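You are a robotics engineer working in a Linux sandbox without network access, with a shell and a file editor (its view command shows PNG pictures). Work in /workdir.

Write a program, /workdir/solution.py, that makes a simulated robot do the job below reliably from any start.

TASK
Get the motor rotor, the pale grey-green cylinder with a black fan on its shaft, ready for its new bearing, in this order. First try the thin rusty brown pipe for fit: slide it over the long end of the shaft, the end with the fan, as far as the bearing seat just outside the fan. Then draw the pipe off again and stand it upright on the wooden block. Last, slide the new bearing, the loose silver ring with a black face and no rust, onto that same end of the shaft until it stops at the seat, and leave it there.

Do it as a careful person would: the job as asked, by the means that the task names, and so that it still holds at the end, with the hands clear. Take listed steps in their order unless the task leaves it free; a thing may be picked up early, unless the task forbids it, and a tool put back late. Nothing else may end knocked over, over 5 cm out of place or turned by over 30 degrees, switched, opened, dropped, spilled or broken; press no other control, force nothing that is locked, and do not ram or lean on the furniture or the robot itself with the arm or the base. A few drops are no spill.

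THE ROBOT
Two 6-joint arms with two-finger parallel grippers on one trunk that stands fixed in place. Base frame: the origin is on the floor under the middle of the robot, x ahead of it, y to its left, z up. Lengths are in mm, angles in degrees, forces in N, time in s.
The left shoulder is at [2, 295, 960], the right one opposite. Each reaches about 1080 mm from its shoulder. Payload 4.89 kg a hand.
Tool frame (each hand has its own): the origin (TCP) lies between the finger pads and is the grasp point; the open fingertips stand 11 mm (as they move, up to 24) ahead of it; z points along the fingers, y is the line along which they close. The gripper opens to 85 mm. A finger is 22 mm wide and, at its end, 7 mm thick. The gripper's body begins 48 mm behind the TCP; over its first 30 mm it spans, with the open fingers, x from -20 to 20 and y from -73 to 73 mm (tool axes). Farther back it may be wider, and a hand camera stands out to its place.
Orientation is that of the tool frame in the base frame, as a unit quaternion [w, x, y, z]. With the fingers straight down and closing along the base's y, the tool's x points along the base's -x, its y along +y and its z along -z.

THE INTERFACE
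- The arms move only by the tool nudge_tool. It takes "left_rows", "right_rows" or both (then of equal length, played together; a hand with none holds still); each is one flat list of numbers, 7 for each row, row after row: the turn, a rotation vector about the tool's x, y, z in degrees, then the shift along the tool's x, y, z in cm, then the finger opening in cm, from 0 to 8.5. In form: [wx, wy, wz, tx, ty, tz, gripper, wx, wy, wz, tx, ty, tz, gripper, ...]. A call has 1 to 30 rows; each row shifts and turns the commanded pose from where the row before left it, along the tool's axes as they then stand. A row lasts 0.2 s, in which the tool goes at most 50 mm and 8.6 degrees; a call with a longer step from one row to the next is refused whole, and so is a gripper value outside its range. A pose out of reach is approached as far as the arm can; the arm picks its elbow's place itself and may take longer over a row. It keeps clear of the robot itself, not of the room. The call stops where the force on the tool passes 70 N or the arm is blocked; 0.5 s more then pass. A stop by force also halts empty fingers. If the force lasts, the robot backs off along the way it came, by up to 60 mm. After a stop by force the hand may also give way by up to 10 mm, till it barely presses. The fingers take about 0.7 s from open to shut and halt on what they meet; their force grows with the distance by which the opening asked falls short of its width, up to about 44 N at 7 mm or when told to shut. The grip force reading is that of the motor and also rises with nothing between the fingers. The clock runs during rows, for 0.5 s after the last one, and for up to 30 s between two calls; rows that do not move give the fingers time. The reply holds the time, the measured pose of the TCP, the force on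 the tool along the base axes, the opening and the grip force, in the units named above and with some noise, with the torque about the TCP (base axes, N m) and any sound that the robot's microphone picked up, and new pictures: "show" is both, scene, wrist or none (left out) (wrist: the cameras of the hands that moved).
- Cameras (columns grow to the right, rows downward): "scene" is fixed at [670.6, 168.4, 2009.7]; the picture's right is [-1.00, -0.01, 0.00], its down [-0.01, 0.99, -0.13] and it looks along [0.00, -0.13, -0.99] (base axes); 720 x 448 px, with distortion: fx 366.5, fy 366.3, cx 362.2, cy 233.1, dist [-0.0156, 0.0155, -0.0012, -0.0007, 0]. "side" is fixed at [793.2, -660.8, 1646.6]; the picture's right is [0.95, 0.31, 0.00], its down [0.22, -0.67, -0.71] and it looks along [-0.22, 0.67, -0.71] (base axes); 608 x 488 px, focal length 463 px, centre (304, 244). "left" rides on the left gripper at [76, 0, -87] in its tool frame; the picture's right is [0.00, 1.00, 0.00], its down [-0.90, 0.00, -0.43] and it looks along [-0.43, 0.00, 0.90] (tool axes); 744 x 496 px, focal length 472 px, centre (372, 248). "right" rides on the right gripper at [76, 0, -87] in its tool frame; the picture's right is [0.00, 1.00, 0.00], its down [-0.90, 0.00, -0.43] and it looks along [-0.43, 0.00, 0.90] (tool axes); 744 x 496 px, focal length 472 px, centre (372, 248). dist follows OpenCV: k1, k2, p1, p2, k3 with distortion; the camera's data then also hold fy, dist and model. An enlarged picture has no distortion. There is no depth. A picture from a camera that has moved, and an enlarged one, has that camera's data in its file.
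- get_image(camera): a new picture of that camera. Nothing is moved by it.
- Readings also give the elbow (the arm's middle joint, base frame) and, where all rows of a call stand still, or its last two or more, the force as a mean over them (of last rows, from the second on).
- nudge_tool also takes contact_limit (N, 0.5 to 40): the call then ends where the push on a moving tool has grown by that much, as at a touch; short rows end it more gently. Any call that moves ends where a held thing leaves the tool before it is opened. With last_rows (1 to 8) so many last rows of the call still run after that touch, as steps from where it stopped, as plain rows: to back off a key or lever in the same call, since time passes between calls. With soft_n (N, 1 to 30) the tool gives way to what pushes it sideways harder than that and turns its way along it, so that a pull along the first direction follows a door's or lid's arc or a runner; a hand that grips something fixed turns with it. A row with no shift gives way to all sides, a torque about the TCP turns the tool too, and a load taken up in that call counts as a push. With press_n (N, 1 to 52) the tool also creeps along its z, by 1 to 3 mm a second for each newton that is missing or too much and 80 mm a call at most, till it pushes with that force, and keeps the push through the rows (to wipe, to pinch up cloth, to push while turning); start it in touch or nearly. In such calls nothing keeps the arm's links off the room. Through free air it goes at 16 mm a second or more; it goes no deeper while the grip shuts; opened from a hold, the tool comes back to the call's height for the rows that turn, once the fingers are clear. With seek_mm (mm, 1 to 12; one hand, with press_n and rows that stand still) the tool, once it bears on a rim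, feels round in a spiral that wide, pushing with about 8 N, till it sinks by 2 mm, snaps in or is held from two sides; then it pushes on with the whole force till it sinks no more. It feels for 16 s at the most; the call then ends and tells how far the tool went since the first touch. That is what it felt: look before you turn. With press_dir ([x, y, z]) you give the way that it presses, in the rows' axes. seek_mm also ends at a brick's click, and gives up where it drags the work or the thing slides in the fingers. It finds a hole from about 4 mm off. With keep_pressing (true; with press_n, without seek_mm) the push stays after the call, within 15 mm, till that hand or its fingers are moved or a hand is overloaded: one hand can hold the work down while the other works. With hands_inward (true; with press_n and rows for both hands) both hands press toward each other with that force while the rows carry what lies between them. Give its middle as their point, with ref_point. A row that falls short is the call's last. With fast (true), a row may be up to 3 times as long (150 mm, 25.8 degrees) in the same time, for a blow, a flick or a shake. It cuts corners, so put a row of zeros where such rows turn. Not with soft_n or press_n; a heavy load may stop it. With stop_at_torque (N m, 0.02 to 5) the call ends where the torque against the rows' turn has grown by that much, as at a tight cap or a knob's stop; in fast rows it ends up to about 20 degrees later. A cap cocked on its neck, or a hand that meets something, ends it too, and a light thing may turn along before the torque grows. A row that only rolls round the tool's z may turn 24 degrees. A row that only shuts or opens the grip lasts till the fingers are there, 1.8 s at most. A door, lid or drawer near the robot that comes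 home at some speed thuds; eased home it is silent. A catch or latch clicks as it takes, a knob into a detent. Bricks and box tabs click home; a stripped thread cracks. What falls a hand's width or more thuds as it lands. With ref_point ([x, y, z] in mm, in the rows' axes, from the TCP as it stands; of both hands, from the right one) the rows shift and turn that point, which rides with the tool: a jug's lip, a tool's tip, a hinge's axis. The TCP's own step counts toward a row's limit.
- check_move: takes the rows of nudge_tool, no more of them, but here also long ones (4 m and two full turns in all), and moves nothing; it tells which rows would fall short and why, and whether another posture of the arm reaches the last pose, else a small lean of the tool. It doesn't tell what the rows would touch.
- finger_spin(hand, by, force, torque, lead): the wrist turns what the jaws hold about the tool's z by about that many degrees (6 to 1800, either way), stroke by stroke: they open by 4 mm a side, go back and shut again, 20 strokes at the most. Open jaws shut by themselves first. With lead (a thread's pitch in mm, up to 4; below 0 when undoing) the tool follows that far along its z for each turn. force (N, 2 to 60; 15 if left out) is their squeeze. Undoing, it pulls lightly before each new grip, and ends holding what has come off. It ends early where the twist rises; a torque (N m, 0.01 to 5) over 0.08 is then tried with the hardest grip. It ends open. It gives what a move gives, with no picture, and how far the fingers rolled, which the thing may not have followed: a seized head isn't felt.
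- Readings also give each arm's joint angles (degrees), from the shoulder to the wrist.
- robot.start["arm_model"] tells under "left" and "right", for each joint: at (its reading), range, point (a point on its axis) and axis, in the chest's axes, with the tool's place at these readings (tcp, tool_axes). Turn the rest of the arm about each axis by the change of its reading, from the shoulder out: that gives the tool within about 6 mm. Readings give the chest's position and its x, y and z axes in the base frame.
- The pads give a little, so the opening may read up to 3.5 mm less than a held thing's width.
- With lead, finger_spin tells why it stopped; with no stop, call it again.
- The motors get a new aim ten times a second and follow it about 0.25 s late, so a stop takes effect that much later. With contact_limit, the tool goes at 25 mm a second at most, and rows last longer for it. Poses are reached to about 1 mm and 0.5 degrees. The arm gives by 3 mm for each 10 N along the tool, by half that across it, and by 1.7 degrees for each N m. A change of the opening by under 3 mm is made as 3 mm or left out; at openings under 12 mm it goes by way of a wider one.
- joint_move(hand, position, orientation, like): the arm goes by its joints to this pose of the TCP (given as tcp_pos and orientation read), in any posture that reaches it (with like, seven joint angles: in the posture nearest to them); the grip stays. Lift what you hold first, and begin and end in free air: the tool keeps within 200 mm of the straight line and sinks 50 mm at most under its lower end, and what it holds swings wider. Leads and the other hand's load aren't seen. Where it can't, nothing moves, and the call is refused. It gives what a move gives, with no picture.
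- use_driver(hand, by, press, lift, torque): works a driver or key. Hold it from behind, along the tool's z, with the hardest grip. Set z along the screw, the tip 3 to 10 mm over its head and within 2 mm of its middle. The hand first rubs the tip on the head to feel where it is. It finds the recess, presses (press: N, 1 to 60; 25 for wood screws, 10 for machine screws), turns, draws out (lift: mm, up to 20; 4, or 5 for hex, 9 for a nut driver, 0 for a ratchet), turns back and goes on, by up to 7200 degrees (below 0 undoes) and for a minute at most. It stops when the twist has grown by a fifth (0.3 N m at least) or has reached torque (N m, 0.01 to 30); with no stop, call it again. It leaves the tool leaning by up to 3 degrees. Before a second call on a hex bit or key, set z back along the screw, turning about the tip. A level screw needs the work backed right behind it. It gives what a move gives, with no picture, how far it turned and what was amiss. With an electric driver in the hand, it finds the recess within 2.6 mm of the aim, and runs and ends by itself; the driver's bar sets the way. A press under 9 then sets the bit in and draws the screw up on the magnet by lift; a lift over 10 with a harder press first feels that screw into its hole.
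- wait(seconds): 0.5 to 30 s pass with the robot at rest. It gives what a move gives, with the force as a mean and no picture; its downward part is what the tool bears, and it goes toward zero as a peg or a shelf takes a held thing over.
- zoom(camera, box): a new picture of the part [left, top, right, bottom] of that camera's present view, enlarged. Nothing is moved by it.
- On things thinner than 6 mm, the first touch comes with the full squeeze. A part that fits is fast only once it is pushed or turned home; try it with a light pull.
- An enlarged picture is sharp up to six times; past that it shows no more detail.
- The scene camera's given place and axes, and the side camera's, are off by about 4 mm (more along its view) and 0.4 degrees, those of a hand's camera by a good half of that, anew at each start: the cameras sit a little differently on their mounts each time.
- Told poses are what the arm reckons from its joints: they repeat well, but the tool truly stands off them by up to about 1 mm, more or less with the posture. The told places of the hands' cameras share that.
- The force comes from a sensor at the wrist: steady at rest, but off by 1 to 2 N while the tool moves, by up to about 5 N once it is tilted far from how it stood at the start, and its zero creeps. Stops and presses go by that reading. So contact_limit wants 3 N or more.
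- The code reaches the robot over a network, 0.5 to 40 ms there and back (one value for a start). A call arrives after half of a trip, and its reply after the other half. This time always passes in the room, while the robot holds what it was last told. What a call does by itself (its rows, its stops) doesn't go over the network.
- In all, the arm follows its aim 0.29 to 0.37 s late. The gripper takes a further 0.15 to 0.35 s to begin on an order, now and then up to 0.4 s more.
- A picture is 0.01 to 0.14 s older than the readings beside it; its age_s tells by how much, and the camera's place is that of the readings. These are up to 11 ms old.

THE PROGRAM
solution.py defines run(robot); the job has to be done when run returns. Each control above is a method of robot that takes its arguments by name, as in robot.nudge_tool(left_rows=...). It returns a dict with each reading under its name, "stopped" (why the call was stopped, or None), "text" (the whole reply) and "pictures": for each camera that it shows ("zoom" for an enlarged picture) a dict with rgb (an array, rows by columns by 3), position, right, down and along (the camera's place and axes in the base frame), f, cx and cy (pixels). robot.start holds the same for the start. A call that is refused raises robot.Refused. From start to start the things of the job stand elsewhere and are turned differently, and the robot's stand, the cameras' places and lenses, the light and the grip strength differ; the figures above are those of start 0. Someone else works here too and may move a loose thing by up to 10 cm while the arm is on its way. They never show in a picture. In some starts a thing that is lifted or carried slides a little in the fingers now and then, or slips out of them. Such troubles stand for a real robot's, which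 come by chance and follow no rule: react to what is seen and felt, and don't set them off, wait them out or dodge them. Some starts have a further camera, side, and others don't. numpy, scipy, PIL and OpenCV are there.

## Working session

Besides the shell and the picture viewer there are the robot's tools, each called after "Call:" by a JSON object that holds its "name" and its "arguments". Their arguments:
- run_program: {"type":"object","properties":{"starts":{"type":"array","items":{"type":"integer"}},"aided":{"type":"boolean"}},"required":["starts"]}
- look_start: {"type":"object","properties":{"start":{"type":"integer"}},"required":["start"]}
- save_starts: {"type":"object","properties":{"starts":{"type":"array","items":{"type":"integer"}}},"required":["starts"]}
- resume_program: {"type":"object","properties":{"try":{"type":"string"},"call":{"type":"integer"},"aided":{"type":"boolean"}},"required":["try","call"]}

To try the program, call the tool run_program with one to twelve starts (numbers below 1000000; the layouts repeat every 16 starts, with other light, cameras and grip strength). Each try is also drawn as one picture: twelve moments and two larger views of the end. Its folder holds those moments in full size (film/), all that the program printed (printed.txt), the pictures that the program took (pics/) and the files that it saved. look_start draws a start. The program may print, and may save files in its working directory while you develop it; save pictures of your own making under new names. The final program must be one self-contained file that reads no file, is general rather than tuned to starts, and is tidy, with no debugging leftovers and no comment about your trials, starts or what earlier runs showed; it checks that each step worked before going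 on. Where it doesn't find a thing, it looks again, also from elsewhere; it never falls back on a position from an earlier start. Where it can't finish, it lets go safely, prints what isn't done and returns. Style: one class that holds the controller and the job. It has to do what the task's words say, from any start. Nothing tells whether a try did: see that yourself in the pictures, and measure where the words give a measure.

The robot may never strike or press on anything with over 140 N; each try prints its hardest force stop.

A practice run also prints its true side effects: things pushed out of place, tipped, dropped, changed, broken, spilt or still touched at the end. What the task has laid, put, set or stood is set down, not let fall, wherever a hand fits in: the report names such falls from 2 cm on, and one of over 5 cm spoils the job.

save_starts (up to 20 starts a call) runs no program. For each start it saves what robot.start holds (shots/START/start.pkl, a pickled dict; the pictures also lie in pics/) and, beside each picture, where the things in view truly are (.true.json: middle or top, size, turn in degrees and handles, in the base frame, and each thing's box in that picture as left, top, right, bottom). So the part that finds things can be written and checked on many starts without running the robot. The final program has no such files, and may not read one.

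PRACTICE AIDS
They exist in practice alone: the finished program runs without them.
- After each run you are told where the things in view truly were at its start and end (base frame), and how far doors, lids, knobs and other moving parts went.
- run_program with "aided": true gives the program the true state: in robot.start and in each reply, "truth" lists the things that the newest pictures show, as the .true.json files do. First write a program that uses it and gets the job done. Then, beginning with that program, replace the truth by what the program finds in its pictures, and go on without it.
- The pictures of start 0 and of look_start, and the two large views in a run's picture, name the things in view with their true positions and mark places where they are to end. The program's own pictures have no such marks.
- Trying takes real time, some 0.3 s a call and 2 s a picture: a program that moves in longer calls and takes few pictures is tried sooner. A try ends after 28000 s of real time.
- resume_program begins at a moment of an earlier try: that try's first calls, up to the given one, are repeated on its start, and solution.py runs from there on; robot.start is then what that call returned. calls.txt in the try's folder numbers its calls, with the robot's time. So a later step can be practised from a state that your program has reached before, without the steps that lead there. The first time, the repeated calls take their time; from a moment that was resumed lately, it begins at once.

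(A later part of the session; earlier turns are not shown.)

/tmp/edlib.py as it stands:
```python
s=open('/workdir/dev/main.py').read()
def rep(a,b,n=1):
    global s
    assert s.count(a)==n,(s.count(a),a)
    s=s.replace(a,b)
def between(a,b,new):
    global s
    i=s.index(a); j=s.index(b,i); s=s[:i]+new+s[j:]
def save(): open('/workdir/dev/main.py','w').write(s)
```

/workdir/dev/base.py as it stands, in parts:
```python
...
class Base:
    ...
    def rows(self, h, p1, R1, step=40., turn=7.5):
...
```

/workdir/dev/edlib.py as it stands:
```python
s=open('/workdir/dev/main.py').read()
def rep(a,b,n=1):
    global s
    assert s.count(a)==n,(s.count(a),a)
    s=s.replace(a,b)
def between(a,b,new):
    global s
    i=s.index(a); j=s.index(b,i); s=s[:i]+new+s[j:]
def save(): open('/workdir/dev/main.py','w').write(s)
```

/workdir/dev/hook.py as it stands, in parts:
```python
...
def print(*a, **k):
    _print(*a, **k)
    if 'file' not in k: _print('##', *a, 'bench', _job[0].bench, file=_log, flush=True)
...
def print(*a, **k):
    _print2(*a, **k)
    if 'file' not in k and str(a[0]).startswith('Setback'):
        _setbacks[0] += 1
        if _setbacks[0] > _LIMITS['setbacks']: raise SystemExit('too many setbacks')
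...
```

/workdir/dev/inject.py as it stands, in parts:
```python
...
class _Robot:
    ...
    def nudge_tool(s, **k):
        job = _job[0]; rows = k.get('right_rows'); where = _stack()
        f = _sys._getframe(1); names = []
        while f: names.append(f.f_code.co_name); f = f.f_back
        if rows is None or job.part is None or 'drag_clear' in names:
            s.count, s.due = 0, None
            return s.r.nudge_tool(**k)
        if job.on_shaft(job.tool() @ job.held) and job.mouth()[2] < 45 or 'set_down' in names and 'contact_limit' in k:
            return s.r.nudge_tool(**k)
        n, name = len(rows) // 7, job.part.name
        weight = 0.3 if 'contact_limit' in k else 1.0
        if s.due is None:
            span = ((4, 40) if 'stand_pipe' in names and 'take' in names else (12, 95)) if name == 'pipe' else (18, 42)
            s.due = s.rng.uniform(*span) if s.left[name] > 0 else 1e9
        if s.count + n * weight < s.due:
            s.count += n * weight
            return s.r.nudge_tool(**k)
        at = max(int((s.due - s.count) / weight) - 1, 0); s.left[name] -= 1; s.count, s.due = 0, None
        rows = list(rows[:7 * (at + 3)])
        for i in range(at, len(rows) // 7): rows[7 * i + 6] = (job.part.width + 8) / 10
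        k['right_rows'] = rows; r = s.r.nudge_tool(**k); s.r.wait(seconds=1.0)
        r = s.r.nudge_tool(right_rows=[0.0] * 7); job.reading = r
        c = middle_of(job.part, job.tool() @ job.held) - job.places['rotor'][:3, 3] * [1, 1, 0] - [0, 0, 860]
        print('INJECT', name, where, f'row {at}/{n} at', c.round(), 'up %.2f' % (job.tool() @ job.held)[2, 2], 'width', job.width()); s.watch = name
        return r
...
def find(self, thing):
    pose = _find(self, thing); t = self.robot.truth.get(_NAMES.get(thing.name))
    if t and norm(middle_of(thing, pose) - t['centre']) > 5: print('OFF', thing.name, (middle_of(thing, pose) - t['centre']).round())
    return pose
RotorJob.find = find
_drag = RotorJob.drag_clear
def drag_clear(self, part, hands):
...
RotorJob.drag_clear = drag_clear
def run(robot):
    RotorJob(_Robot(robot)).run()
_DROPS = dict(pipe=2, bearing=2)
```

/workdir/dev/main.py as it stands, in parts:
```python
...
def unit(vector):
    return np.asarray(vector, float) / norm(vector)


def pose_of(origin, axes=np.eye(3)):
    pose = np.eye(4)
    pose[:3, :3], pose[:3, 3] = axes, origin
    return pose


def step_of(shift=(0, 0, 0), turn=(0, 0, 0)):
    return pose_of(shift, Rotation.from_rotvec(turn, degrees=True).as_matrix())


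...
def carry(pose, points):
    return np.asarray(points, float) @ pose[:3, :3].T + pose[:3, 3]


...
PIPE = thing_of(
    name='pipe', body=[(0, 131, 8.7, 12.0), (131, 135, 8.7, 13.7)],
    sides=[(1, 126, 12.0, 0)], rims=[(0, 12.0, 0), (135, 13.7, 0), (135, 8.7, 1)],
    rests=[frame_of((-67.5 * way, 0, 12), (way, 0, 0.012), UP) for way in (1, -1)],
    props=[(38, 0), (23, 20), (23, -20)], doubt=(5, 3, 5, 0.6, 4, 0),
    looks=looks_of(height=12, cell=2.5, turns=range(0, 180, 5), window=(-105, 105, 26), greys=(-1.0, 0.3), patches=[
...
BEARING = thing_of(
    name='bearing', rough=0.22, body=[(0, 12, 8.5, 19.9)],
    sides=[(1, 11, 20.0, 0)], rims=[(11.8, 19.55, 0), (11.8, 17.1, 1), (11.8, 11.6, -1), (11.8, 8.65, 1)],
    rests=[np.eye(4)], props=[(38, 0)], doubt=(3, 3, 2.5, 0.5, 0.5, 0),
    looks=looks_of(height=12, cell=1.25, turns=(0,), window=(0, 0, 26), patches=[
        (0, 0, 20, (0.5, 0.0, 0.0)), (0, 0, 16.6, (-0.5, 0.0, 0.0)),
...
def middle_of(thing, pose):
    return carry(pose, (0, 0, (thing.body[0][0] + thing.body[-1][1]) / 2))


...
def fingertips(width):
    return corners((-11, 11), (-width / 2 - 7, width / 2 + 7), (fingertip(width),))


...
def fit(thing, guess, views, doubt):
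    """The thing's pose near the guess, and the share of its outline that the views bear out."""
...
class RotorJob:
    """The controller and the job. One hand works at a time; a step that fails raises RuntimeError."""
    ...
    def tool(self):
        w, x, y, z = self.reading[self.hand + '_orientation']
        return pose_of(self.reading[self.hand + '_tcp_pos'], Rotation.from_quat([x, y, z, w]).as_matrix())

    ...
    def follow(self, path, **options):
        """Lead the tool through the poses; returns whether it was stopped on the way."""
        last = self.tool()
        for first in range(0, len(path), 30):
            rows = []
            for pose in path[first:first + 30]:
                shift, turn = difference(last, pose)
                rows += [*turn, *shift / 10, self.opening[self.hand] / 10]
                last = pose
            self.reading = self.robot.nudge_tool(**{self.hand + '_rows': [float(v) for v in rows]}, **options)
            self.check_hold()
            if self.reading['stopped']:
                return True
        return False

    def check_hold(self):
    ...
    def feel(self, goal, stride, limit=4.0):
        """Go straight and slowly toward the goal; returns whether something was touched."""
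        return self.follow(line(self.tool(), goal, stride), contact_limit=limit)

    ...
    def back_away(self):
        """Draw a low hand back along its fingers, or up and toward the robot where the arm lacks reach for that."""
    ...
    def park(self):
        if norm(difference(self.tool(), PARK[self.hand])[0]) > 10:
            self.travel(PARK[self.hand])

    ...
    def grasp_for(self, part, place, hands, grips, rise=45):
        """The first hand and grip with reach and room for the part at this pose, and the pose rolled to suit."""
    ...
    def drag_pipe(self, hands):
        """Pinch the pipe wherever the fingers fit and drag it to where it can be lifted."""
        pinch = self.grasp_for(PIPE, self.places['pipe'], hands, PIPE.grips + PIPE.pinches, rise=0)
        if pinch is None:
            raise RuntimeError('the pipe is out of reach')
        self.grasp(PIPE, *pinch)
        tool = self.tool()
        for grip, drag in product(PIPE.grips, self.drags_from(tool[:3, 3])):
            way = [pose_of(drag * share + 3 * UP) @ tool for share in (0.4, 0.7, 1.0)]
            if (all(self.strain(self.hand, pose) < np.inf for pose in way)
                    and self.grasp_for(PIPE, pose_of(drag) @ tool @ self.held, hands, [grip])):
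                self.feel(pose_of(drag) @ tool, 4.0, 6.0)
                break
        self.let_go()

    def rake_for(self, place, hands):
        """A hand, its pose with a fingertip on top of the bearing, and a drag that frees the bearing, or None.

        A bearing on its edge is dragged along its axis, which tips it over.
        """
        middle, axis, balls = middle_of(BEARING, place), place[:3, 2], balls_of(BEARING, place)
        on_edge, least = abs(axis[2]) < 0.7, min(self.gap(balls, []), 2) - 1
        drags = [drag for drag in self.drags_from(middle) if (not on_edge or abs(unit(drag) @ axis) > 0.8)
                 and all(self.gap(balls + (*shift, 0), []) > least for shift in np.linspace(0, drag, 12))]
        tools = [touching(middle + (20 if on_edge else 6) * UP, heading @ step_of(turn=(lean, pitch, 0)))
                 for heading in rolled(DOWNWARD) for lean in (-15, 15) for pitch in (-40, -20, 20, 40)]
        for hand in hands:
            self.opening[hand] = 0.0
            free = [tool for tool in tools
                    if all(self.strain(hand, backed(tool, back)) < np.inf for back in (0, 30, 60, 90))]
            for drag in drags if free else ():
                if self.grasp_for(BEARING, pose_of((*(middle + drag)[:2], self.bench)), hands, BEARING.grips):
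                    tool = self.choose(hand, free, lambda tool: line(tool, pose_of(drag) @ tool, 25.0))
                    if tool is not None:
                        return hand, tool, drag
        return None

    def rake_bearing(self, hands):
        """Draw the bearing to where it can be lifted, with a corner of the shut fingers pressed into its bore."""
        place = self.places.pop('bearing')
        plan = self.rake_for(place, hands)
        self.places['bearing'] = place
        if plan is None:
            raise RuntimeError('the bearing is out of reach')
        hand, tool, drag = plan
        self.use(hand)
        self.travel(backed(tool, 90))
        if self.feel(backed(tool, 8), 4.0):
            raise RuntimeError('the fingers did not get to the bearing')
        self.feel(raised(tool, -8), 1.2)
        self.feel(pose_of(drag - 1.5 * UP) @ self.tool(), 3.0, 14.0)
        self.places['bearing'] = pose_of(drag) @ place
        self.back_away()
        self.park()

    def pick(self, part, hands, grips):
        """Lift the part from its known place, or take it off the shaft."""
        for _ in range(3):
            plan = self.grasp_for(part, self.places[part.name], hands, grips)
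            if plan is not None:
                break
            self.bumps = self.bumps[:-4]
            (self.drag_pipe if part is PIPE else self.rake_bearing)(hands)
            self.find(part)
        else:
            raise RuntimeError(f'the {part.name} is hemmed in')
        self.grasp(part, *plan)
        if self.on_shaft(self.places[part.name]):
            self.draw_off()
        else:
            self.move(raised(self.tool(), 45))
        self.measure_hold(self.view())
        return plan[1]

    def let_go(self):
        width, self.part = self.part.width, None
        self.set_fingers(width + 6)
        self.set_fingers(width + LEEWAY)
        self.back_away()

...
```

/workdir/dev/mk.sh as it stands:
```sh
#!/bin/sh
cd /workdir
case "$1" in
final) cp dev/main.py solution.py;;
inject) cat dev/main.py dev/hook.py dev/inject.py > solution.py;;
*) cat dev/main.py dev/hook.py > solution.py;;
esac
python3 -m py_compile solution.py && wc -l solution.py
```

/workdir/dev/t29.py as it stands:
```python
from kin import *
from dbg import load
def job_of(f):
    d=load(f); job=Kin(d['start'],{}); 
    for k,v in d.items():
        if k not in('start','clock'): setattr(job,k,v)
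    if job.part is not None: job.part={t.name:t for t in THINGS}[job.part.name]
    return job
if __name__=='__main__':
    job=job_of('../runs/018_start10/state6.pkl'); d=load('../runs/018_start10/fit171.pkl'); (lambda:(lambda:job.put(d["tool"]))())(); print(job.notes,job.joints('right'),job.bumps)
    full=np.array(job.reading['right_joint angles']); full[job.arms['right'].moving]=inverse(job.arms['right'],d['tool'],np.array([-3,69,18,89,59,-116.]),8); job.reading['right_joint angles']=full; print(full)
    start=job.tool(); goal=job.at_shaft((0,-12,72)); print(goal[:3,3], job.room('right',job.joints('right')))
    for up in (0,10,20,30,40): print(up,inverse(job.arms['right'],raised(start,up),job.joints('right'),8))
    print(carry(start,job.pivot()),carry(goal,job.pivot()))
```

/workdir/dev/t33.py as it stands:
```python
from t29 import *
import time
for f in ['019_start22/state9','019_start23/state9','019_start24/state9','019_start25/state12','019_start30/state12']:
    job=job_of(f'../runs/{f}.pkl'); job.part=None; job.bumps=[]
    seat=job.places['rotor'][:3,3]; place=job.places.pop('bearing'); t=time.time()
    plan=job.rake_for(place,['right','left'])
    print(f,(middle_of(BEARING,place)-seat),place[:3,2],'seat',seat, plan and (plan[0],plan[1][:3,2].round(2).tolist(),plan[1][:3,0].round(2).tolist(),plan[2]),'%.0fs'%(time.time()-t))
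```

```bash
cd /workdir/dev; cat > e2.py <<'EOF'
from edlib import *
rep('''            self.bumps = self.bumps[:-4]
            (self.drag_pipe if part is PIPE else self.rake_bearing)(hands)
            self.find(part)
''','''            if not (self.drag_pipe(hands) if part is PIPE else self.rake_bearing(hands)):
                self.bumps = []
                raise RuntimeError(f'the {part.name} is out of reach')
            self.find(part)
''')
rep('''        """Pinch the pipe wherever the fingers fit and drag it to where it can be lifted."""''','''        """Pinch the pipe wherever the fingers fit and drag it to where it can be lifted; returns whether they fit."""''')
rep('''            raise RuntimeError('the pipe is out of reach')
''','''            return False
''')
rep('''                self.feel(pose_of(drag) @ tool, 4.0, 6.0)
                break
        self.let_go()
''','''                self.feel(pose_of(drag) @ tool, 4.0, 6.0)
                break
        self.let_go()
        return True
''')
rep('''        """Draw the bearing to where it can be lifted, with a corner of the shut fingers pressed into its bore."""''','''        """Draw the bearing out with a corner of the shut fingers pressed into its bore; returns whether they fit."""''')
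rep('''            raise RuntimeError('the bearing is out of reach')
''','''            return False
''')
rep('''            raise RuntimeError('the fingers did not get to the bearing')
''','''            self.bumps += list(carry(self.tool(), fingertips(0)))
            raise RuntimeError('the fingers did not get to the bearing')
''')
rep('''        self.back_away()
        self.park()

    def pick(''','''        self.back_away()
        self.park()
        return True

    def pick(''')
rep('''                if self.grasp_for(BEARING, pose_of((*(middle + drag)[:2], self.bench)), hands, BEARING.grips):
''','''                ends = [pose_of((*(middle + drag - lag * unit(drag))[:2], self.bench)) for lag in (12, 0)]
                if all(self.grasp_for(BEARING, end, hands, BEARING.grips) for end in ends):
''')
save()
s=open('inject.py').read()
s=s.replace("'drag_clear' in names","'drag_pipe' in names")
a=s.index("_drag = RotorJob.drag_clear"); b=s.index("def run(robot)")
s=s[:a]+'''def _wrap(name, thing):
    inner = getattr(RotorJob, name)
    def outer(self, hands):
        a = middle_of(thing, self.places[thing.name]); done = inner(self, hands); print('DRAGGED', done, (middle_of(thing, self.places[thing.name]) - a).round()); self.robot.watch = thing.name
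        return done
    setattr(RotorJob, name, outer)
_wrap('drag_pipe', PIPE); _wrap('rake_bearing', BEARING)
'''+s[b:]
s=s.replace('''        if s.count + n * weight < s.due:''','''        if _NEAR and name == 'bearing' and s.due < 1e8:
            if not hasattr(s, 'radius') or s.radius is None: s.radius = s.rng.uniform(62, 105)
            pose, hit = job.tool(), None
            for i in range(n):
                pose = pose @ step_of(np.array(rows[7 * i + 3:7 * i + 6]) * 10, rows[7 * i:7 * i + 3])
                if hit is None and 'bring_to_shaft' in names and norm((middle_of(job.part, pose @ job.held) - job.places['rotor'][:3, 3])[:2]) < s.radius: hit = i
            if hit is None: return s.r.nudge_tool(**k)
            s.count, s.due, weight, s.radius = 0, max(hit - 1, 0), 1.0, None
        if s.count + n * weight < s.due:''')
s=s.replace("_DROPS = dict(pipe=2, bearing=2)","_DROPS = dict(pipe=0, bearing=3); _NEAR = True")
open('inject.py','w').write(s)
EOF
python3 e2.py; OMP_NUM_THREADS=1 python3 t33.py; ./mk.sh inject; grep -n "bearing" ../runs/019_start23/printed.txt | head -5; python3 - <<'EOF'
import re,glob
for f in sorted(glob.glob('/workdir/runs/01[89]_*/printed.txt')):
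    L=open(f).read().splitlines()
    for i,l in enumerate(L):
        if l.startswith('INJECT bearing'):
            nxt=[x for x in L[i:i+6] if x.startswith('LIES')]
            print(f[14:26],re.sub(r'.*row','row',l)[:45],nxt[0][12:50] if nxt else '')
EOF
```

```text
019_start22/state9 [-50.36 -40.23 -56.57] [-0.02 -0.03  1.  ] seat [ 839.89 -236.14  919.78] ('right', [0.42, -0.05, -0.91], [-0.79, -0.51, -0.34], array([-25. ,  43.3,   0. ])) 8s
019_start23/state9 [-26.9   -4.55 -55.94] [-0. -0.  1.] seat [ 789.29 -185.82  920.34] ('right', [0.67, 0.11, -0.73], [0.62, 0.46, 0.64], array([-69.28,  40.  ,   0.  ])) 5s
019_start24/state9 [-10.77 -40.5  -55.43] [-0.01 -0.01  1.  ] seat [ 890.1  -236.75  920.15] ('right', [0.67, -0.11, -0.73], [-0.62, 0.46, -0.64], array([-69.28,  40.  ,   0.  ])) 8s
019_start25/state12 [ 50.3  -67.03 -40.91] [ 0.31 -0.95  0.  ] seat [ 835.7  -186.22  919.89] ('right', [0.17, 0.39, -0.91], [-0.84, -0.43, -0.34], array([ 0., 25.,  0.])) 6s
019_start30/state12 [-57.64 -15.7  -54.91] [-0. -0.  1.] seat [ 840.62 -187.82  921.18] ('right', [0.42, 0.06, -0.91], [-0.63, -0.7, -0.34], array([-21.65,  12.5 ,   0.  ])) 4s
1386 solution.py
11:INJECT bearing follow<follow<travel row 7/16 at [ 12. -70. 112.] up 0.61 width 0.0
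12:Setback: the bearing has left the fingers.
13:LIES bearing [-27.  -4.   6.] tilt 180 yaw 90.0
14:Setback: the bearing is out of reach.
15:Setback: the bearing is out of reach.
018_start0/p row 3/25 at [-100.   82.   73.] up 1.00 width  [-103.  105.    6.] tilt 0 yaw -53.0
018_start12/ row 2/26 at [-111.  100.   75.] up 1.00 width  [-119.  117.    6.] tilt 0 yaw -102.0
018_start2/p row 0/10 at [  1. -57.  71.] up 0.16 width 0.  [-19. -68.  20.] tilt 90 yaw -11.0
018_start4/p row 21/30 at [-93. 113. 104.] up 1.00 width 0  [-98. 135.   6.] tilt 0 yaw 106.0
018_start4/p row 16/28 at [-89. 115. 110.] up 1.00 width 0  [-80. 157.   6.] tilt 0 yaw 110.0
019_start17/ row 24/26 at [ 11. -65. 114.] up 1.00 width 0  [  7. -62.   6.] tilt 0 yaw 70.0
019_start17/ row 0/16 at [ 10. -66. 115.] up 0.98 width 0.  [  31. -152.    6.] tilt 180 yaw 169.
019_start18/ row 10/16 at [ 11. -71. 111.] up 0.34 width 0  [  3. -31.   6.] tilt 0 yaw 53.0
019_start18/ row 0/16 at [ 11. -66. 115.] up 0.98 width 0.  [  9. -67.   6.] tilt 0 yaw -137.0
019_start20/ row 5/16 at [  4. -69. 114.] up 0.76 width 0.  [  1. -56.   6.] tilt 0 yaw 53.0
019_start20/ row 26/30 at [ 10. -67. 111.] up 0.98 width 0  [ 13. -64.   6.] tilt 0 yaw -158.0
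019_start21/ row 0/16 at [ -1. -66. 115.] up 0.98 width 0.  [ -2. -60.   6.] tilt 180 yaw -137.0
019_start21/ row 6/8 at [ -2. -65. 115.] up 1.00 width 0.0  [ -0. -63.   6.] tilt 0 yaw -73.0
019_start22/ row 16/23 at [-27. -54. 119.] up 1.00 width 0  [-50. -41.   6.] tilt 0 yaw -78.0
019_start23/ row 7/16 at [ 12. -70. 112.] up 0.61 width 0.  [-27.  -4.   6.] tilt 180 yaw 90.0
019_start24/ row 4/15 at [  0. -68. 114.] up 0.80 width 0.  [ -9. -41.   6.] tilt 0 yaw 131.0
019_start25/ row 24/26 at [ 10. -65. 115.] up 1.00 width 0  [ 13. -57.   6.] tilt 180 yaw 109.0
019_start25/ row 3/5 at [  9. -63. 114.] up 1.00 width 0.0  [ 47. -68.  20.] tilt 90 yaw -161.0
019_start26/ row 0/16 at [ 10. -66. 116.] up 0.98 width 0.  [ 18. -58.   6.] tilt 0 yaw -122.0
019_start26/ row 18/30 at [  0. -70. 108.] up 0.86 width 0  [ 34. -37.   6.] tilt 0 yaw -31.0
019_start29/ row 4/16 at [ 13. -69. 114.] up 0.82 width 0.  [ 12. -81.  20.] tilt 90 yaw -156.0
019_start29/ row 5/10 at [  1. -47.  70.] up 0.17 width 10  [ 13. -66.   6.] tilt 180 yaw 109.0
019_start30/ row 16/26 at [-56. -34. 105.] up 1.00 width 0  [-58. -14.   6.] tilt 0 yaw 126.0
```

Call:
{"name": "run_program", "arguments": {"starts": [32,33,34,35,38,39,40,41,43,46], "aided": true}}

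```text
start 32: the program crashed; ended at 223 s after 101 calls; force stops 0; side effects: bearing front is still touched; picture: runs/020_start32/film.png
truly, at the start (base frame, mm): steel drift pipe middle [696.0, -67.0, 873.0], turned 0.0 degrees; front bearing seat top [840.0, -185.0, 922.0], turned -90.0 degrees; hardwood block top [740.0, -300.0, 898.0], turned -90.0 degrees; new bearing middle [799.0, 443.0, 866.0], turned -59.0 degrees
truly, at the end (base frame, mm): steel drift pipe middle [731.0, -301.0, 965.0], turned 113.0 degrees; front bearing seat top [840.0, -185.0, 922.0], turned -90.0 degrees; hardwood block top [740.0, -300.0, 898.0], turned -90.0 degrees; new bearing middle [716.0, -59.0, 911.0], turned -55.0 degrees; new bearing inner race middle [716.0, -59.0, 911.0], turned to 0.0 degrees (shut 0.0, open 360.0); motor rotor middle [840.0, -94.0, 907.0], turned -90.0 degrees; hardwood block middle [740.0, -300.0, 879.0], turned -90.0 degrees; pump seal plate middle [1028.0, -145.0, 894.0], turned -105.0 degrees; flange nut middle [1051.0, -46.0, 863.0], turned -90.0 degrees; long brass screw middle [1053.0, -36.0, 863.0], turned -166.0 degrees; chrome cap nut middle [1057.0, -58.0, 868.0], turned -80.0 degrees; earth lug middle [1062.0, -73.0, 866.0], turned -75.0 degrees; front puller jaw middle [1117.0, -193.0, 873.0], turned to -0.3 degrees (shut -6.0, open 28.0); socket extension bar middle [1132.0, 27.0, 866.0], turned -131.0 degrees; puller spindle middle [1143.0, -179.0, 886.0], slid to 0.0 (shut -60.0, open 2.0)
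truly, parts that move: upper puller jaw turns from -6 (shut) to 28 (open) degrees: 21 at the start, 21 to 21 on the way, 21 at the end; front puller jaw turns from -6 (shut) to 28 (open) degrees: -0.3 at the start, -0.3 to -0.3 on the way, -0.3 at the end; puller spindle slides from -60 (shut) to 2 (open) mm: 0 at the start, 0 to 0 on the way, 0 at the end; puller screw turns from -14400 (shut) to 480 (open) degrees: -0 at the start, -0 to -0 on the way, -0 at the end; new bearing inner race turns from 0 (shut) to 360 (open) degrees: 0 at the start, 0 to 0 on the way, 0 at the end; shaft seal box lid turns from 0 (shut) to 150 (open) degrees: -0 at the start, -0 to -0 on the way, -0 at the end
Done: surveying the bench.
Done: trying the pipe on the shaft.
Done: standing the pipe on the block.
Traceback (most recent call last):
  File "solution.py", line 1385, in run
    RotorJob(_Robot(robot)).run()
    ~~~~~~~~~~~~~~~~~~~~~~~~~~~^^
  File "solution.py", line 1247, in run
    while steps and self.attempt(steps[0][0]):
                    ~~~~~~~~~~~~^^^^^^^^^^^^^
  File "solution.py", line 1230, in attempt
    step()
    ~~~~^^
  File "solution.py", line 1219, in fit_bearing
    self.slide_on(BEARING)
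    ~~~~~~~~~~~~~^^^^^^^^^
  File "solution.py", line 1172, in slide_on
    self.bring_to_shaft()
    ~~~~~~~~~~~~~~~~~~~^^
  File "solution.py", line 1140, in bring_to_shaft
    self.carry_level(self.at_shaft((0, perch, CLEAR + 12)))
    ~~~~~~~~~~~~~~~~^^^^^^^^^^^^^^^^^^^^^^^^^^^^^^^^^^^^^^^
  File "solution.py", line 1127, in carry_level
    self.travel(waiting)
    ~~~~~~~~~~~^^^^^^^^^
  File "solution.py", line 702, in travel
    stopped = self.follow([pose for leg in zip(poses, poses[1:]) for pose in line(*leg, self.stride(*leg))])
  File "solution.py", line 1283, in follow
    return _follow(self, path, **options)
  File "solution.py", line 570, in follow
    self.reading = self.robot.nudge_tool(**{self.hand + '_rows': [float(v) for v in rows]}, **options)
                   ~~~~~~~~~~~~~~~~~~~~~^^^^^^^^^^^^^^^^^^^^^^^^^^^^^^^^^^^^^^^^^^^^^^^^^^^^^^^^^^^^^^
  File "solution.py", line 1357, in nudge_tool
    if hit is None and 'bring_to_shaft' in names and norm((middle_of(job.part, pose @ job.held) - job.places['rotor'][:3, 3])[:2]) < s.radius: hit = i
                                                     ^^^^^^^^^^^^^^^^^^^^^^^^^^^^^^^^^^^^^^^^^^^^^^^^^^^^^^^^^^^^^^^^^^^^^^^^^^^^^^^^^^^^^^^^
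TypeError: '<' not supported between instances of 'float' and 'function'

start 33: the program crashed; ended at 223 s after 101 calls; force stops 0; side effects: bearing front is still touched; picture: runs/020_start33/film.png
truly, at the start (base frame, mm): steel drift pipe middle [646.0, -67.0, 873.0], turned 0.0 degrees; front bearing seat top [790.0, -185.0, 922.0], turned -90.0 degrees; hardwood block top [690.0, -300.0, 898.0], turned -90.0 degrees; new bearing middle [896.0, 423.0, 866.0], turned 111.0 degrees; hardwood block middle [690.0, -300.0, 879.0], turned -90.0 degrees
truly, at the end (base frame, mm): steel drift pipe middle [680.0, -301.0, 965.0], turned 114.0 degrees; front bearing seat top [790.0, -185.0, 922.0], turned -90.0 degrees; hardwood block top [690.0, -300.0, 898.0], turned -90.0 degrees; new bearing middle [664.0, -61.0, 910.0], turned 81.0 degrees; new bearing inner race middle [664.0, -61.0, 910.0], turned to 0.0 degrees (shut 0.0, open 360.0); motor rotor middle [790.0, -95.0, 907.0], turned -90.0 degrees; hardwood block middle [690.0, -300.0, 879.0], turned -90.0 degrees; pump seal plate middle [978.0, -145.0, 894.0], turned -105.0 degrees; flange nut middle [1001.0, -46.0, 863.0], turned -90.0 degrees; long brass screw middle [1003.0, -36.0, 863.0], turned -166.0 degrees; chrome cap nut middle [1007.0, -58.0, 868.0], turned -80.0 degrees; small spacer middle [1060.0, 82.0, 863.0], turned -76.0 degrees; front puller jaw middle [1067.0, -194.0, 873.0], turned to -0.3 degrees (shut -6.0, open 28.0); socket extension bar middle [1082.0, 27.0, 866.0], turned -131.0 degrees
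truly, parts that move: upper puller jaw turns from -6 (shut) to 28 (open) degrees: 21 at the start, 21 to 21 on the way, 21 at the end; front puller jaw turns from -6 (shut) to 28 (open) degrees: -0.3 at the start, -0.3 to -0.3 on the way, -0.3 at the end; puller spindle slides from -60 (shut) to 2 (open) mm: 0 at the start, 0 to 0 on the way, 0 at the end; rear puller jaw turns from -6 (shut) to 28 (open) degrees: -0 at the start, -0 to -0 on the way, -0 at the end; worn bearing inner race turns from 0 (shut) to 360 (open) degrees: 0 at the start, 0 to 0 on the way, 0 at the end; new bearing inner race turns from 0 (shut) to 360 (open) degrees: 0 at the start, 0 to 0 on the way, 0 at the end; shaft seal box lid turns from 0 (shut) to 150 (open) degrees: -0 at the start, -0 to -0 on the way, -0 at the end; repair kit box lid turns from 0 (shut) to 150 (open) degrees: -0 at the start, -0 to -0 on the way, -0 at the end
Done: surveying the bench.
Done: trying the pipe on the shaft.
Done: standing the pipe on the block.
Traceback (most recent call last):
  File "solution.py", line 1385, in run
    RotorJob(_Robot(robot)).run()
    ~~~~~~~~~~~~~~~~~~~~~~~~~~~^^
  File "solution.py", line 1247, in run
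    while steps and self.attempt(steps[0][0]):
                    ~~~~~~~~~~~~^^^^^^^^^^^^^
  File "solution.py", line 1230, in attempt
    step()
    ~~~~^^
  File "solution.py", line 1219, in fit_bearing
    self.slide_on(BEARING)
    ~~~~~~~~~~~~~^^^^^^^^^
  File "solution.py", line 1172, in slide_on
    self.bring_to_shaft()
    ~~~~~~~~~~~~~~~~~~~^^
  File "solution.py", line 1140, in bring_to_shaft
    self.carry_level(self.at_shaft((0, perch, CLEAR + 12)))
    ~~~~~~~~~~~~~~~~^^^^^^^^^^^^^^^^^^^^^^^^^^^^^^^^^^^^^^^
  File "solution.py", line 1127, in carry_level
    self.travel(waiting)
    ~~~~~~~~~~~^^^^^^^^^
  File "solution.py", line 702, in travel
    stopped = self.follow([pose for leg in zip(poses, poses[1:]) for pose in line(*leg, self.stride(*leg))])
  File "solution.py", line 1283, in follow
    return _follow(self, path, **options)
  File "solution.py", line 570, in follow
    self.reading = self.robot.nudge_tool(**{self.hand + '_rows': [float(v) for v in rows]}, **options)
                   ~~~~~~~~~~~~~~~~~~~~~^^^^^^^^^^^^^^^^^^^^^^^^^^^^^^^^^^^^^^^^^^^^^^^^^^^^^^^^^^^^^^
  File "solution.py", line 1357, in nudge_tool
    if hit is None and 'bring_to_shaft' in names and norm((middle_of(job.part, pose @ job.held) - job.places['rotor'][:3, 3])[:2]) < s.radius: hit = i
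                                                     ^^^^^^^^^^^^^^^^^^^^^^^^^^^^^^^^^^^^^^^^^^^^^^^^^^^^^^^^^^^^^^^^^^^^^^^^^^^^^^^^^^^^^^^^
TypeError: '<' not supported between instances of 'float' and 'function'

start 34: the program crashed; ended at 220 s after 101 calls; force stops 0; side effects: bearing front is still touched; picture: runs/020_start34/film.png
truly, at the start (base frame, mm): steel drift pipe middle [646.0, -67.0, 873.0], turned 0.0 degrees; front bearing seat top [790.0, -185.0, 922.0], turned -90.0 degrees; hardwood block top [690.0, -300.0, 898.0], turned -90.0 degrees; new bearing middle [754.0, 488.0, 866.0], turned 88.0 degrees; hardwood block middle [690.0, -300.0, 879.0], turned -90.0 degrees; motor rotor middle [790.0, -95.0, 907.0], turned -90.0 degrees
truly, at the end (base frame, mm): steel drift pipe middle [681.0, -301.0, 965.0], turned 114.0 degrees; front bearing seat top [790.0, -185.0, 922.0], turned -90.0 degrees; hardwood block top [690.0, -300.0, 898.0], turned -90.0 degrees; new bearing middle [665.0, -61.0, 911.0], turned 88.0 degrees; new bearing inner race middle [665.0, -61.0, 911.0], turned to 0.0 degrees (shut 0.0, open 360.0); motor rotor middle [790.0, -95.0, 907.0], turned -90.0 degrees; hardwood block middle [690.0, -300.0, 879.0], turned -90.0 degrees; pump seal plate middle [978.0, -145.0, 894.0], turned -105.0 degrees; flange nut middle [1001.0, -46.0, 863.0], turned -90.0 degrees; long brass screw middle [1003.0, -36.0, 863.0], turned -166.0 degrees; chrome cap nut middle [1007.0, -58.0, 868.0], turned -80.0 degrees; earth lug middle [1012.0, -73.0, 866.0], turned -75.0 degrees; socket extension bar middle [1082.0, 27.0, 866.0], turned -131.0 degrees
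truly, parts that move: upper puller jaw turns from -6 (shut) to 28 (open) degrees: 21 at the start, 21 to 21 on the way, 21 at the end; front puller jaw turns from -6 (shut) to 28 (open) degrees: -0.3 at the start, -0.3 to -0.3 on the way, -0.3 at the end; puller spindle slides from -60 (shut) to 2 (open) mm: 0 at the start, 0 to 0 on the way, 0 at the end; ratchet lever turns from -25 (shut) to 25 (open) degrees: -25 at the start, -25 to -25 on the way, -25 at the end; new bearing inner race turns from 0 (shut) to 360 (open) degrees: 0 at the start, 0 to 0 on the way, 0 at the end
Done: surveying the bench.
Done: trying the pipe on the shaft.
Done: standing the pipe on the block.
Traceback (most recent call last):
  File "solution.py", line 1385, in run
    RotorJob(_Robot(robot)).run()
    ~~~~~~~~~~~~~~~~~~~~~~~~~~~^^
  File "solution.py", line 1247, in run
    while steps and self.attempt(steps[0][0]):
                    ~~~~~~~~~~~~^^^^^^^^^^^^^
  File "solution.py", line 1230, in attempt
    step()
    ~~~~^^
  File "solution.py", line 1219, in fit_bearing
    self.slide_on(BEARING)
    ~~~~~~~~~~~~~^^^^^^^^^
  File "solution.py", line 1172, in slide_on
    self.bring_to_shaft()
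    ~~~~~~~~~~~~~~~~~~~^^
  File "solution.py", line 1140, in bring_to_shaft
    self.carry_level(self.at_shaft((0, perch, CLEAR + 12)))
    ~~~~~~~~~~~~~~~~^^^^^^^^^^^^^^^^^^^^^^^^^^^^^^^^^^^^^^^
  File "solution.py", line 1127, in carry_level
    self.travel(waiting)
    ~~~~~~~~~~~^^^^^^^^^
  File "solution.py", line 702, in travel
    stopped = self.follow([pose for leg in zip(poses, poses[1:]) for pose in line(*leg, self.stride(*leg))])
  File "solution.py", line 1283, in follow
    return _follow(self, path, **options)
  File "solution.py", line 570, in follow
    self.reading = self.robot.nudge_tool(**{self.hand + '_rows': [float(v) for v in rows]}, **options)
                   ~~~~~~~~~~~~~~~~~~~~~^^^^^^^^^^^^^^^^^^^^^^^^^^^^^^^^^^^^^^^^^^^^^^^^^^^^^^^^^^^^^^
  File "solution.py", line 1357, in nudge_tool
    if hit is None and 'bring_to_shaft' in names and norm((middle_of(job.part, pose @ job.held) - job.places['rotor'][:3, 3])[:2]) < s.radius: hit = i
                                                     ^^^^^^^^^^^^^^^^^^^^^^^^^^^^^^^^^^^^^^^^^^^^^^^^^^^^^^^^^^^^^^^^^^^^^^^^^^^^^^^^^^^^^^^^
TypeError: '<' not supported between instances of 'float' and 'function'

start 35: the program crashed; ended at 310 s after 137 calls; force stops 0; side effects: bearing front is still touched; picture: runs/020_start35/film.png
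truly, at the start (base frame, mm): steel drift pipe middle [696.0, -67.0, 873.0], turned 0.0 degrees; front bearing seat top [840.0, -185.0, 922.0], turned -90.0 degrees; hardwood block top [740.0, -300.0, 898.0], turned -90.0 degrees; new bearing middle [926.0, 313.0, 866.0], turned -89.0 degrees; hardwood block middle [740.0, -300.0, 879.0], turned -90.0 degrees
truly, at the end (base frame, mm): steel drift pipe middle [731.0, -300.0, 965.0], turned 113.0 degrees; front bearing seat top [840.0, -185.0, 922.0], turned -90.0 degrees; hardwood block top [740.0, -300.0, 898.0], turned -90.0 degrees; new bearing middle [714.0, -60.0, 910.0], turned -112.0 degrees; new bearing inner race middle [714.0, -60.0, 910.0], turned to -0.0 degrees (shut 0.0, open 360.0); motor rotor middle [840.0, -95.0, 907.0], turned -90.0 degrees; hardwood block middle [740.0, -300.0, 879.0], turned -90.0 degrees; pump seal plate middle [1028.0, -145.0, 894.0], turned -105.0 degrees; flange nut middle [1051.0, -46.0, 863.0], turned -90.0 degrees; long brass screw middle [1053.0, -36.0, 863.0], turned -166.0 degrees; chrome cap nut middle [1057.0, -58.0, 868.0], turned -80.0 degrees; earth lug middle [1062.0, -73.0, 866.0], turned -75.0 degrees; front puller jaw middle [1117.0, -194.0, 873.0], turned to -0.3 degrees (shut -6.0, open 28.0); socket extension bar middle [1132.0, 27.0, 866.0], turned -131.0 degrees
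truly, parts that move: upper puller jaw turns from -6 (shut) to 28 (open) degrees: 21 at the start, 21 to 21 on the way, 21 at the end; front puller jaw turns from -6 (shut) to 28 (open) degrees: -0.3 at the start, -0.3 to -0.3 on the way, -0.3 at the end; puller spindle slides from -60 (shut) to 2 (open) mm: 0 at the start, 0 to 0 on the way, 0 at the end; puller screw turns from -14400 (shut) to 480 (open) degrees: -0 at the start, -0 to -0 on the way, -0 at the end; new bearing inner race turns from 0 (shut) to 360 (open) degrees: 0 at the start, 0 to 0 on the way, -0 at the end; shaft seal box lid turns from 0 (shut) to 150 (open) degrees: -0 at the start, -0 to -0 on the way, -0 at the end; repair kit box lid turns from 0 (shut) to 150 (open) degrees: -0 at the start, -0 to -0 on the way, -0 at the end; bearing box lid turns from 0 (shut) to 150 (open) degrees: -0 at the start, -0 to -0 on the way, -0 at the end
Done: surveying the bench.
Done: trying the pipe on the shaft.
Done: standing the pipe on the block.
Setback: the bearing has left the fingers.
Setback: the bearing has left the fingers.
Traceback (most recent call last):
  File "solution.py", line 1385, in run
    RotorJob(_Robot(robot)).run()
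    ~~~~~~~~~~~~~~~~~~~~~~~~~~~^^
  File "solution.py", line 1247, in run
    while steps and self.attempt(steps[0][0]):
                    ~~~~~~~~~~~~^^^^^^^^^^^^^
  File "solution.py", line 1230, in attempt
    step()
    ~~~~^^
  File "solution.py", line 1219, in fit_bearing
    self.slide_on(BEARING)
    ~~~~~~~~~~~~~^^^^^^^^^
  File "solution.py", line 1172, in slide_on
    self.bring_to_shaft()
    ~~~~~~~~~~~~~~~~~~~^^
  File "solution.py", line 1140, in bring_to_shaft
    self.carry_level(self.at_shaft((0, perch, CLEAR + 12)))
    ~~~~~~~~~~~~~~~~^^^^^^^^^^^^^^^^^^^^^^^^^^^^^^^^^^^^^^^
  File "solution.py", line 1127, in carry_level
    self.travel(waiting)
    ~~~~~~~~~~~^^^^^^^^^
  File "solution.py", line 702, in travel
    stopped = self.follow([pose for leg in zip(poses, poses[1:]) for pose in line(*leg, self.stride(*leg))])
  File "solution.py", line 1283, in follow
    return _follow(self, path, **options)
  File "solution.py", line 570, in follow
    self.reading = self.robot.nudge_tool(**{self.hand + '_rows': [float(v) for v in rows]}, **options)
                   ~~~~~~~~~~~~~~~~~~~~~^^^^^^^^^^^^^^^^^^^^^^^^^^^^^^^^^^^^^^^^^^^^^^^^^^^^^^^^^^^^^^
  File "solution.py", line 1357, in nudge_tool
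    if hit is None and 'bring_to_shaft' in names and norm((middle_of(job.part, pose @ job.held) - job.places['rotor'][:3, 3])[:2]) < s.radius: hit = i
                                                     ^^^^^^^^^^^^^^^^^^^^^^^^^^^^^^^^^^^^^^^^^^^^^^^^^^^^^^^^^^^^^^^^^^^^^^^^^^^^^^^^^^^^^^^^
TypeError: '<' not supported between instances of 'float' and 'function'

start 38: the program crashed; ended at 258 s after 118 calls; force stops 0; side effects: bearing front is still touched; picture: runs/020_start38/film.png
truly, at the start (base frame, mm): steel drift pipe middle [696.0, -117.0, 873.0], turned 0.0 degrees; front bearing seat top [840.0, -235.0, 922.0], turned -90.0 degrees; hardwood block top [740.0, -350.0, 898.0], turned -90.0 degrees; new bearing middle [735.0, 225.0, 866.0], turned 4.0 degrees; hardwood block middle [740.0, -350.0, 879.0], turned -90.0 degrees
truly, at the end (base frame, mm): steel drift pipe middle [733.0, -350.0, 965.0], turned -36.0 degrees; front bearing seat top [840.0, -235.0, 922.0], turned -90.0 degrees; hardwood block top [740.0, -350.0, 898.0], turned -90.0 degrees; new bearing middle [778.0, -128.0, 911.0], turned -52.0 degrees; new bearing inner race middle [778.0, -128.0, 911.0], turned to -0.0 degrees (shut 0.0, open 360.0); motor rotor middle [840.0, -144.0, 907.0], turned -90.0 degrees; hardwood block middle [740.0, -350.0, 879.0], turned -90.0 degrees; pump seal plate middle [1028.0, -195.0, 894.0], turned -105.0 degrees; flange nut middle [1051.0, -96.0, 863.0], turned -90.0 degrees; chrome cap nut middle [1057.0, -108.0, 868.0], turned -80.0 degrees; long brass screw middle [1053.0, -86.0, 863.0], turned -166.0 degrees; earth lug middle [1062.0, -123.0, 866.0], turned -75.0 degrees; front puller jaw middle [1117.0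, -243.0, 873.0], turned to -0.3 degrees (shut -6.0, open 28.0); puller spindle middle [1143.0, -229.0, 886.0], slid to 0.0 (shut -60.0, open 2.0); upper puller jaw middle [1143.0, -242.0, 936.0], turned to 21.0 degrees (shut -6.0, open 28.0); socket extension bar middle [1132.0, -23.0, 866.0], turned -131.0 degrees
truly, parts that move: upper puller jaw turns from -6 (shut) to 28 (open) degrees: 21 at the start, 21 to 21 on the way, 21 at the end; front puller jaw turns from -6 (shut) to 28 (open) degrees: -0.3 at the start, -0.3 to -0.3 on the way, -0.3 at the end; new bearing inner race turns from 0 (shut) to 360 (open) degrees: 0 at the start, 0 to 0 on the way, -0 at the end; puller screw turns from -14400 (shut) to 480 (open) degrees: -0 at the start, -0 to -0 on the way, -0 at the end; puller spindle slides from -60 (shut) to 2 (open) mm: 0 at the start, 0 to 0 on the way, 0 at the end
Done: surveying the bench.
Done: trying the pipe on the shaft.
Done: standing the pipe on the block.
Setback: the fingers did not get round the bearing.
Traceback (most recent call last):
  File "solution.py", line 1385, in run
    RotorJob(_Robot(robot)).run()
    ~~~~~~~~~~~~~~~~~~~~~~~~~~~^^
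  File "solution.py", line 1247, in run
    while steps and self.attempt(steps[0][0]):
                    ~~~~~~~~~~~~^^^^^^^^^^^^^
  File "solution.py", line 1230, in attempt
    step()
    ~~~~^^
  File "solution.py", line 1219, in fit_bearing
    self.slide_on(BEARING)
    ~~~~~~~~~~~~~^^^^^^^^^
  File "solution.py", line 1172, in slide_on
    self.bring_to_shaft()
    ~~~~~~~~~~~~~~~~~~~^^
  File "solution.py", line 1140, in bring_to_shaft
    self.carry_level(self.at_shaft((0, perch, CLEAR + 12)))
    ~~~~~~~~~~~~~~~~^^^^^^^^^^^^^^^^^^^^^^^^^^^^^^^^^^^^^^^
  File "solution.py", line 1127, in carry_level
    self.travel(waiting)
    ~~~~~~~~~~~^^^^^^^^^
  File "solution.py", line 702, in travel
    stopped = self.follow([pose for leg in zip(poses, poses[1:]) for pose in line(*leg, self.stride(*leg))])
  File "solution.py", line 1283, in follow
    return _follow(self, path, **options)
  File "solution.py", line 570, in follow
    self.reading = self.robot.nudge_tool(**{self.hand + '_rows': [float(v) for v in rows]}, **options)
                   ~~~~~~~~~~~~~~~~~~~~~^^^^^^^^^^^^^^^^^^^^^^^^^^^^^^^^^^^^^^^^^^^^^^^^^^^^^^^^^^^^^^
  File "solution.py", line 1357, in nudge_tool
    if hit is None and 'bring_to_shaft' in names and norm((middle_of(job.part, pose @ job.held) - job.places['rotor'][:3, 3])[:2]) < s.radius: hit = i
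                                                     ^^^^^^^^^^^^^^^^^^^^^^^^^^^^^^^^^^^^^^^^^^^^^^^^^^^^^^^^^^^^^^^^^^^^^^^^^^^^^^^^^^^^^^^^
TypeError: '<' not supported between instances of 'float' and 'function'

start 39: the program crashed; ended at 242 s after 113 calls; force stops 0; side effects: bearing front is still touched; picture: runs/020_start39/film.png
truly, at the start (base frame, mm): steel drift pipe middle [646.0, -67.0, 873.0], turned 0.0 degrees; front bearing seat top [790.0, -185.0, 922.0], turned -90.0 degrees; hardwood block top [690.0, -300.0, 898.0], turned -90.0 degrees; new bearing middle [664.0, 268.0, 866.0], turned 21.0 degrees
truly, at the end (base frame, mm): steel drift pipe middle [681.0, -300.0, 965.0], turned 113.0 degrees; front bearing seat top [790.0, -185.0, 922.0], turned -90.0 degrees; hardwood block top [690.0, -300.0, 898.0], turned -90.0 degrees; new bearing middle [624.0, -103.0, 911.0], turned -19.0 degrees; new bearing inner race middle [624.0, -103.0, 911.0], turned to 0.2 degrees (shut 0.0, open 360.0); motor rotor middle [790.0, -95.0, 907.0], turned -90.0 degrees; hardwood block middle [690.0, -300.0, 879.0], turned -90.0 degrees; pump seal plate middle [978.0, -145.0, 894.0], turned -105.0 degrees; flange nut middle [1001.0, -46.0, 863.0], turned -90.0 degrees; chrome cap nut middle [1007.0, -58.0, 868.0], turned -80.0 degrees; long brass screw middle [1003.0, -36.0, 863.0], turned -166.0 degrees; earth lug middle [1012.0, -73.0, 866.0], turned -75.0 degrees
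truly, parts that move: upper puller jaw turns from -6 (shut) to 28 (open) degrees: 21 at the start, 21 to 21 on the way, 21 at the end; front puller jaw turns from -6 (shut) to 28 (open) degrees: -0.3 at the start, -0.3 to -0.3 on the way, -0.3 at the end; puller spindle slides from -60 (shut) to 2 (open) mm: 0 at the start, 0 to 0 on the way, 0 at the end; new bearing inner race turns from 0 (shut) to 360 (open) degrees: 0 at the start, 0 to 0.2 on the way, 0.2 at the end; puller screw turns from -14400 (shut) to 480 (open) degrees: -0 at the start, -0 to -0 on the way, -0 at the end; rear puller jaw turns from -6 (shut) to 28 (open) degrees: -0 at the start, -0 to -0 on the way, -0 at the end
Done: surveying the bench.
Done: trying the pipe on the shaft.
Done: standing the pipe on the block.
Setback: the bearing is not seen where it should be.
Traceback (most recent call last):
  File "solution.py", line 1385, in run
    RotorJob(_Robot(robot)).run()
    ~~~~~~~~~~~~~~~~~~~~~~~~~~~^^
  File "solution.py", line 1247, in run
    while steps and self.attempt(steps[0][0]):
                    ~~~~~~~~~~~~^^^^^^^^^^^^^
  File "solution.py", line 1230, in attempt
    step()
    ~~~~^^
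  File "solution.py", line 1219, in fit_bearing
    self.slide_on(BEARING)
    ~~~~~~~~~~~~~^^^^^^^^^
  File "solution.py", line 1172, in slide_on
    self.bring_to_shaft()
    ~~~~~~~~~~~~~~~~~~~^^
  File "solution.py", line 1140, in bring_to_shaft
    self.carry_level(self.at_shaft((0, perch, CLEAR + 12)))
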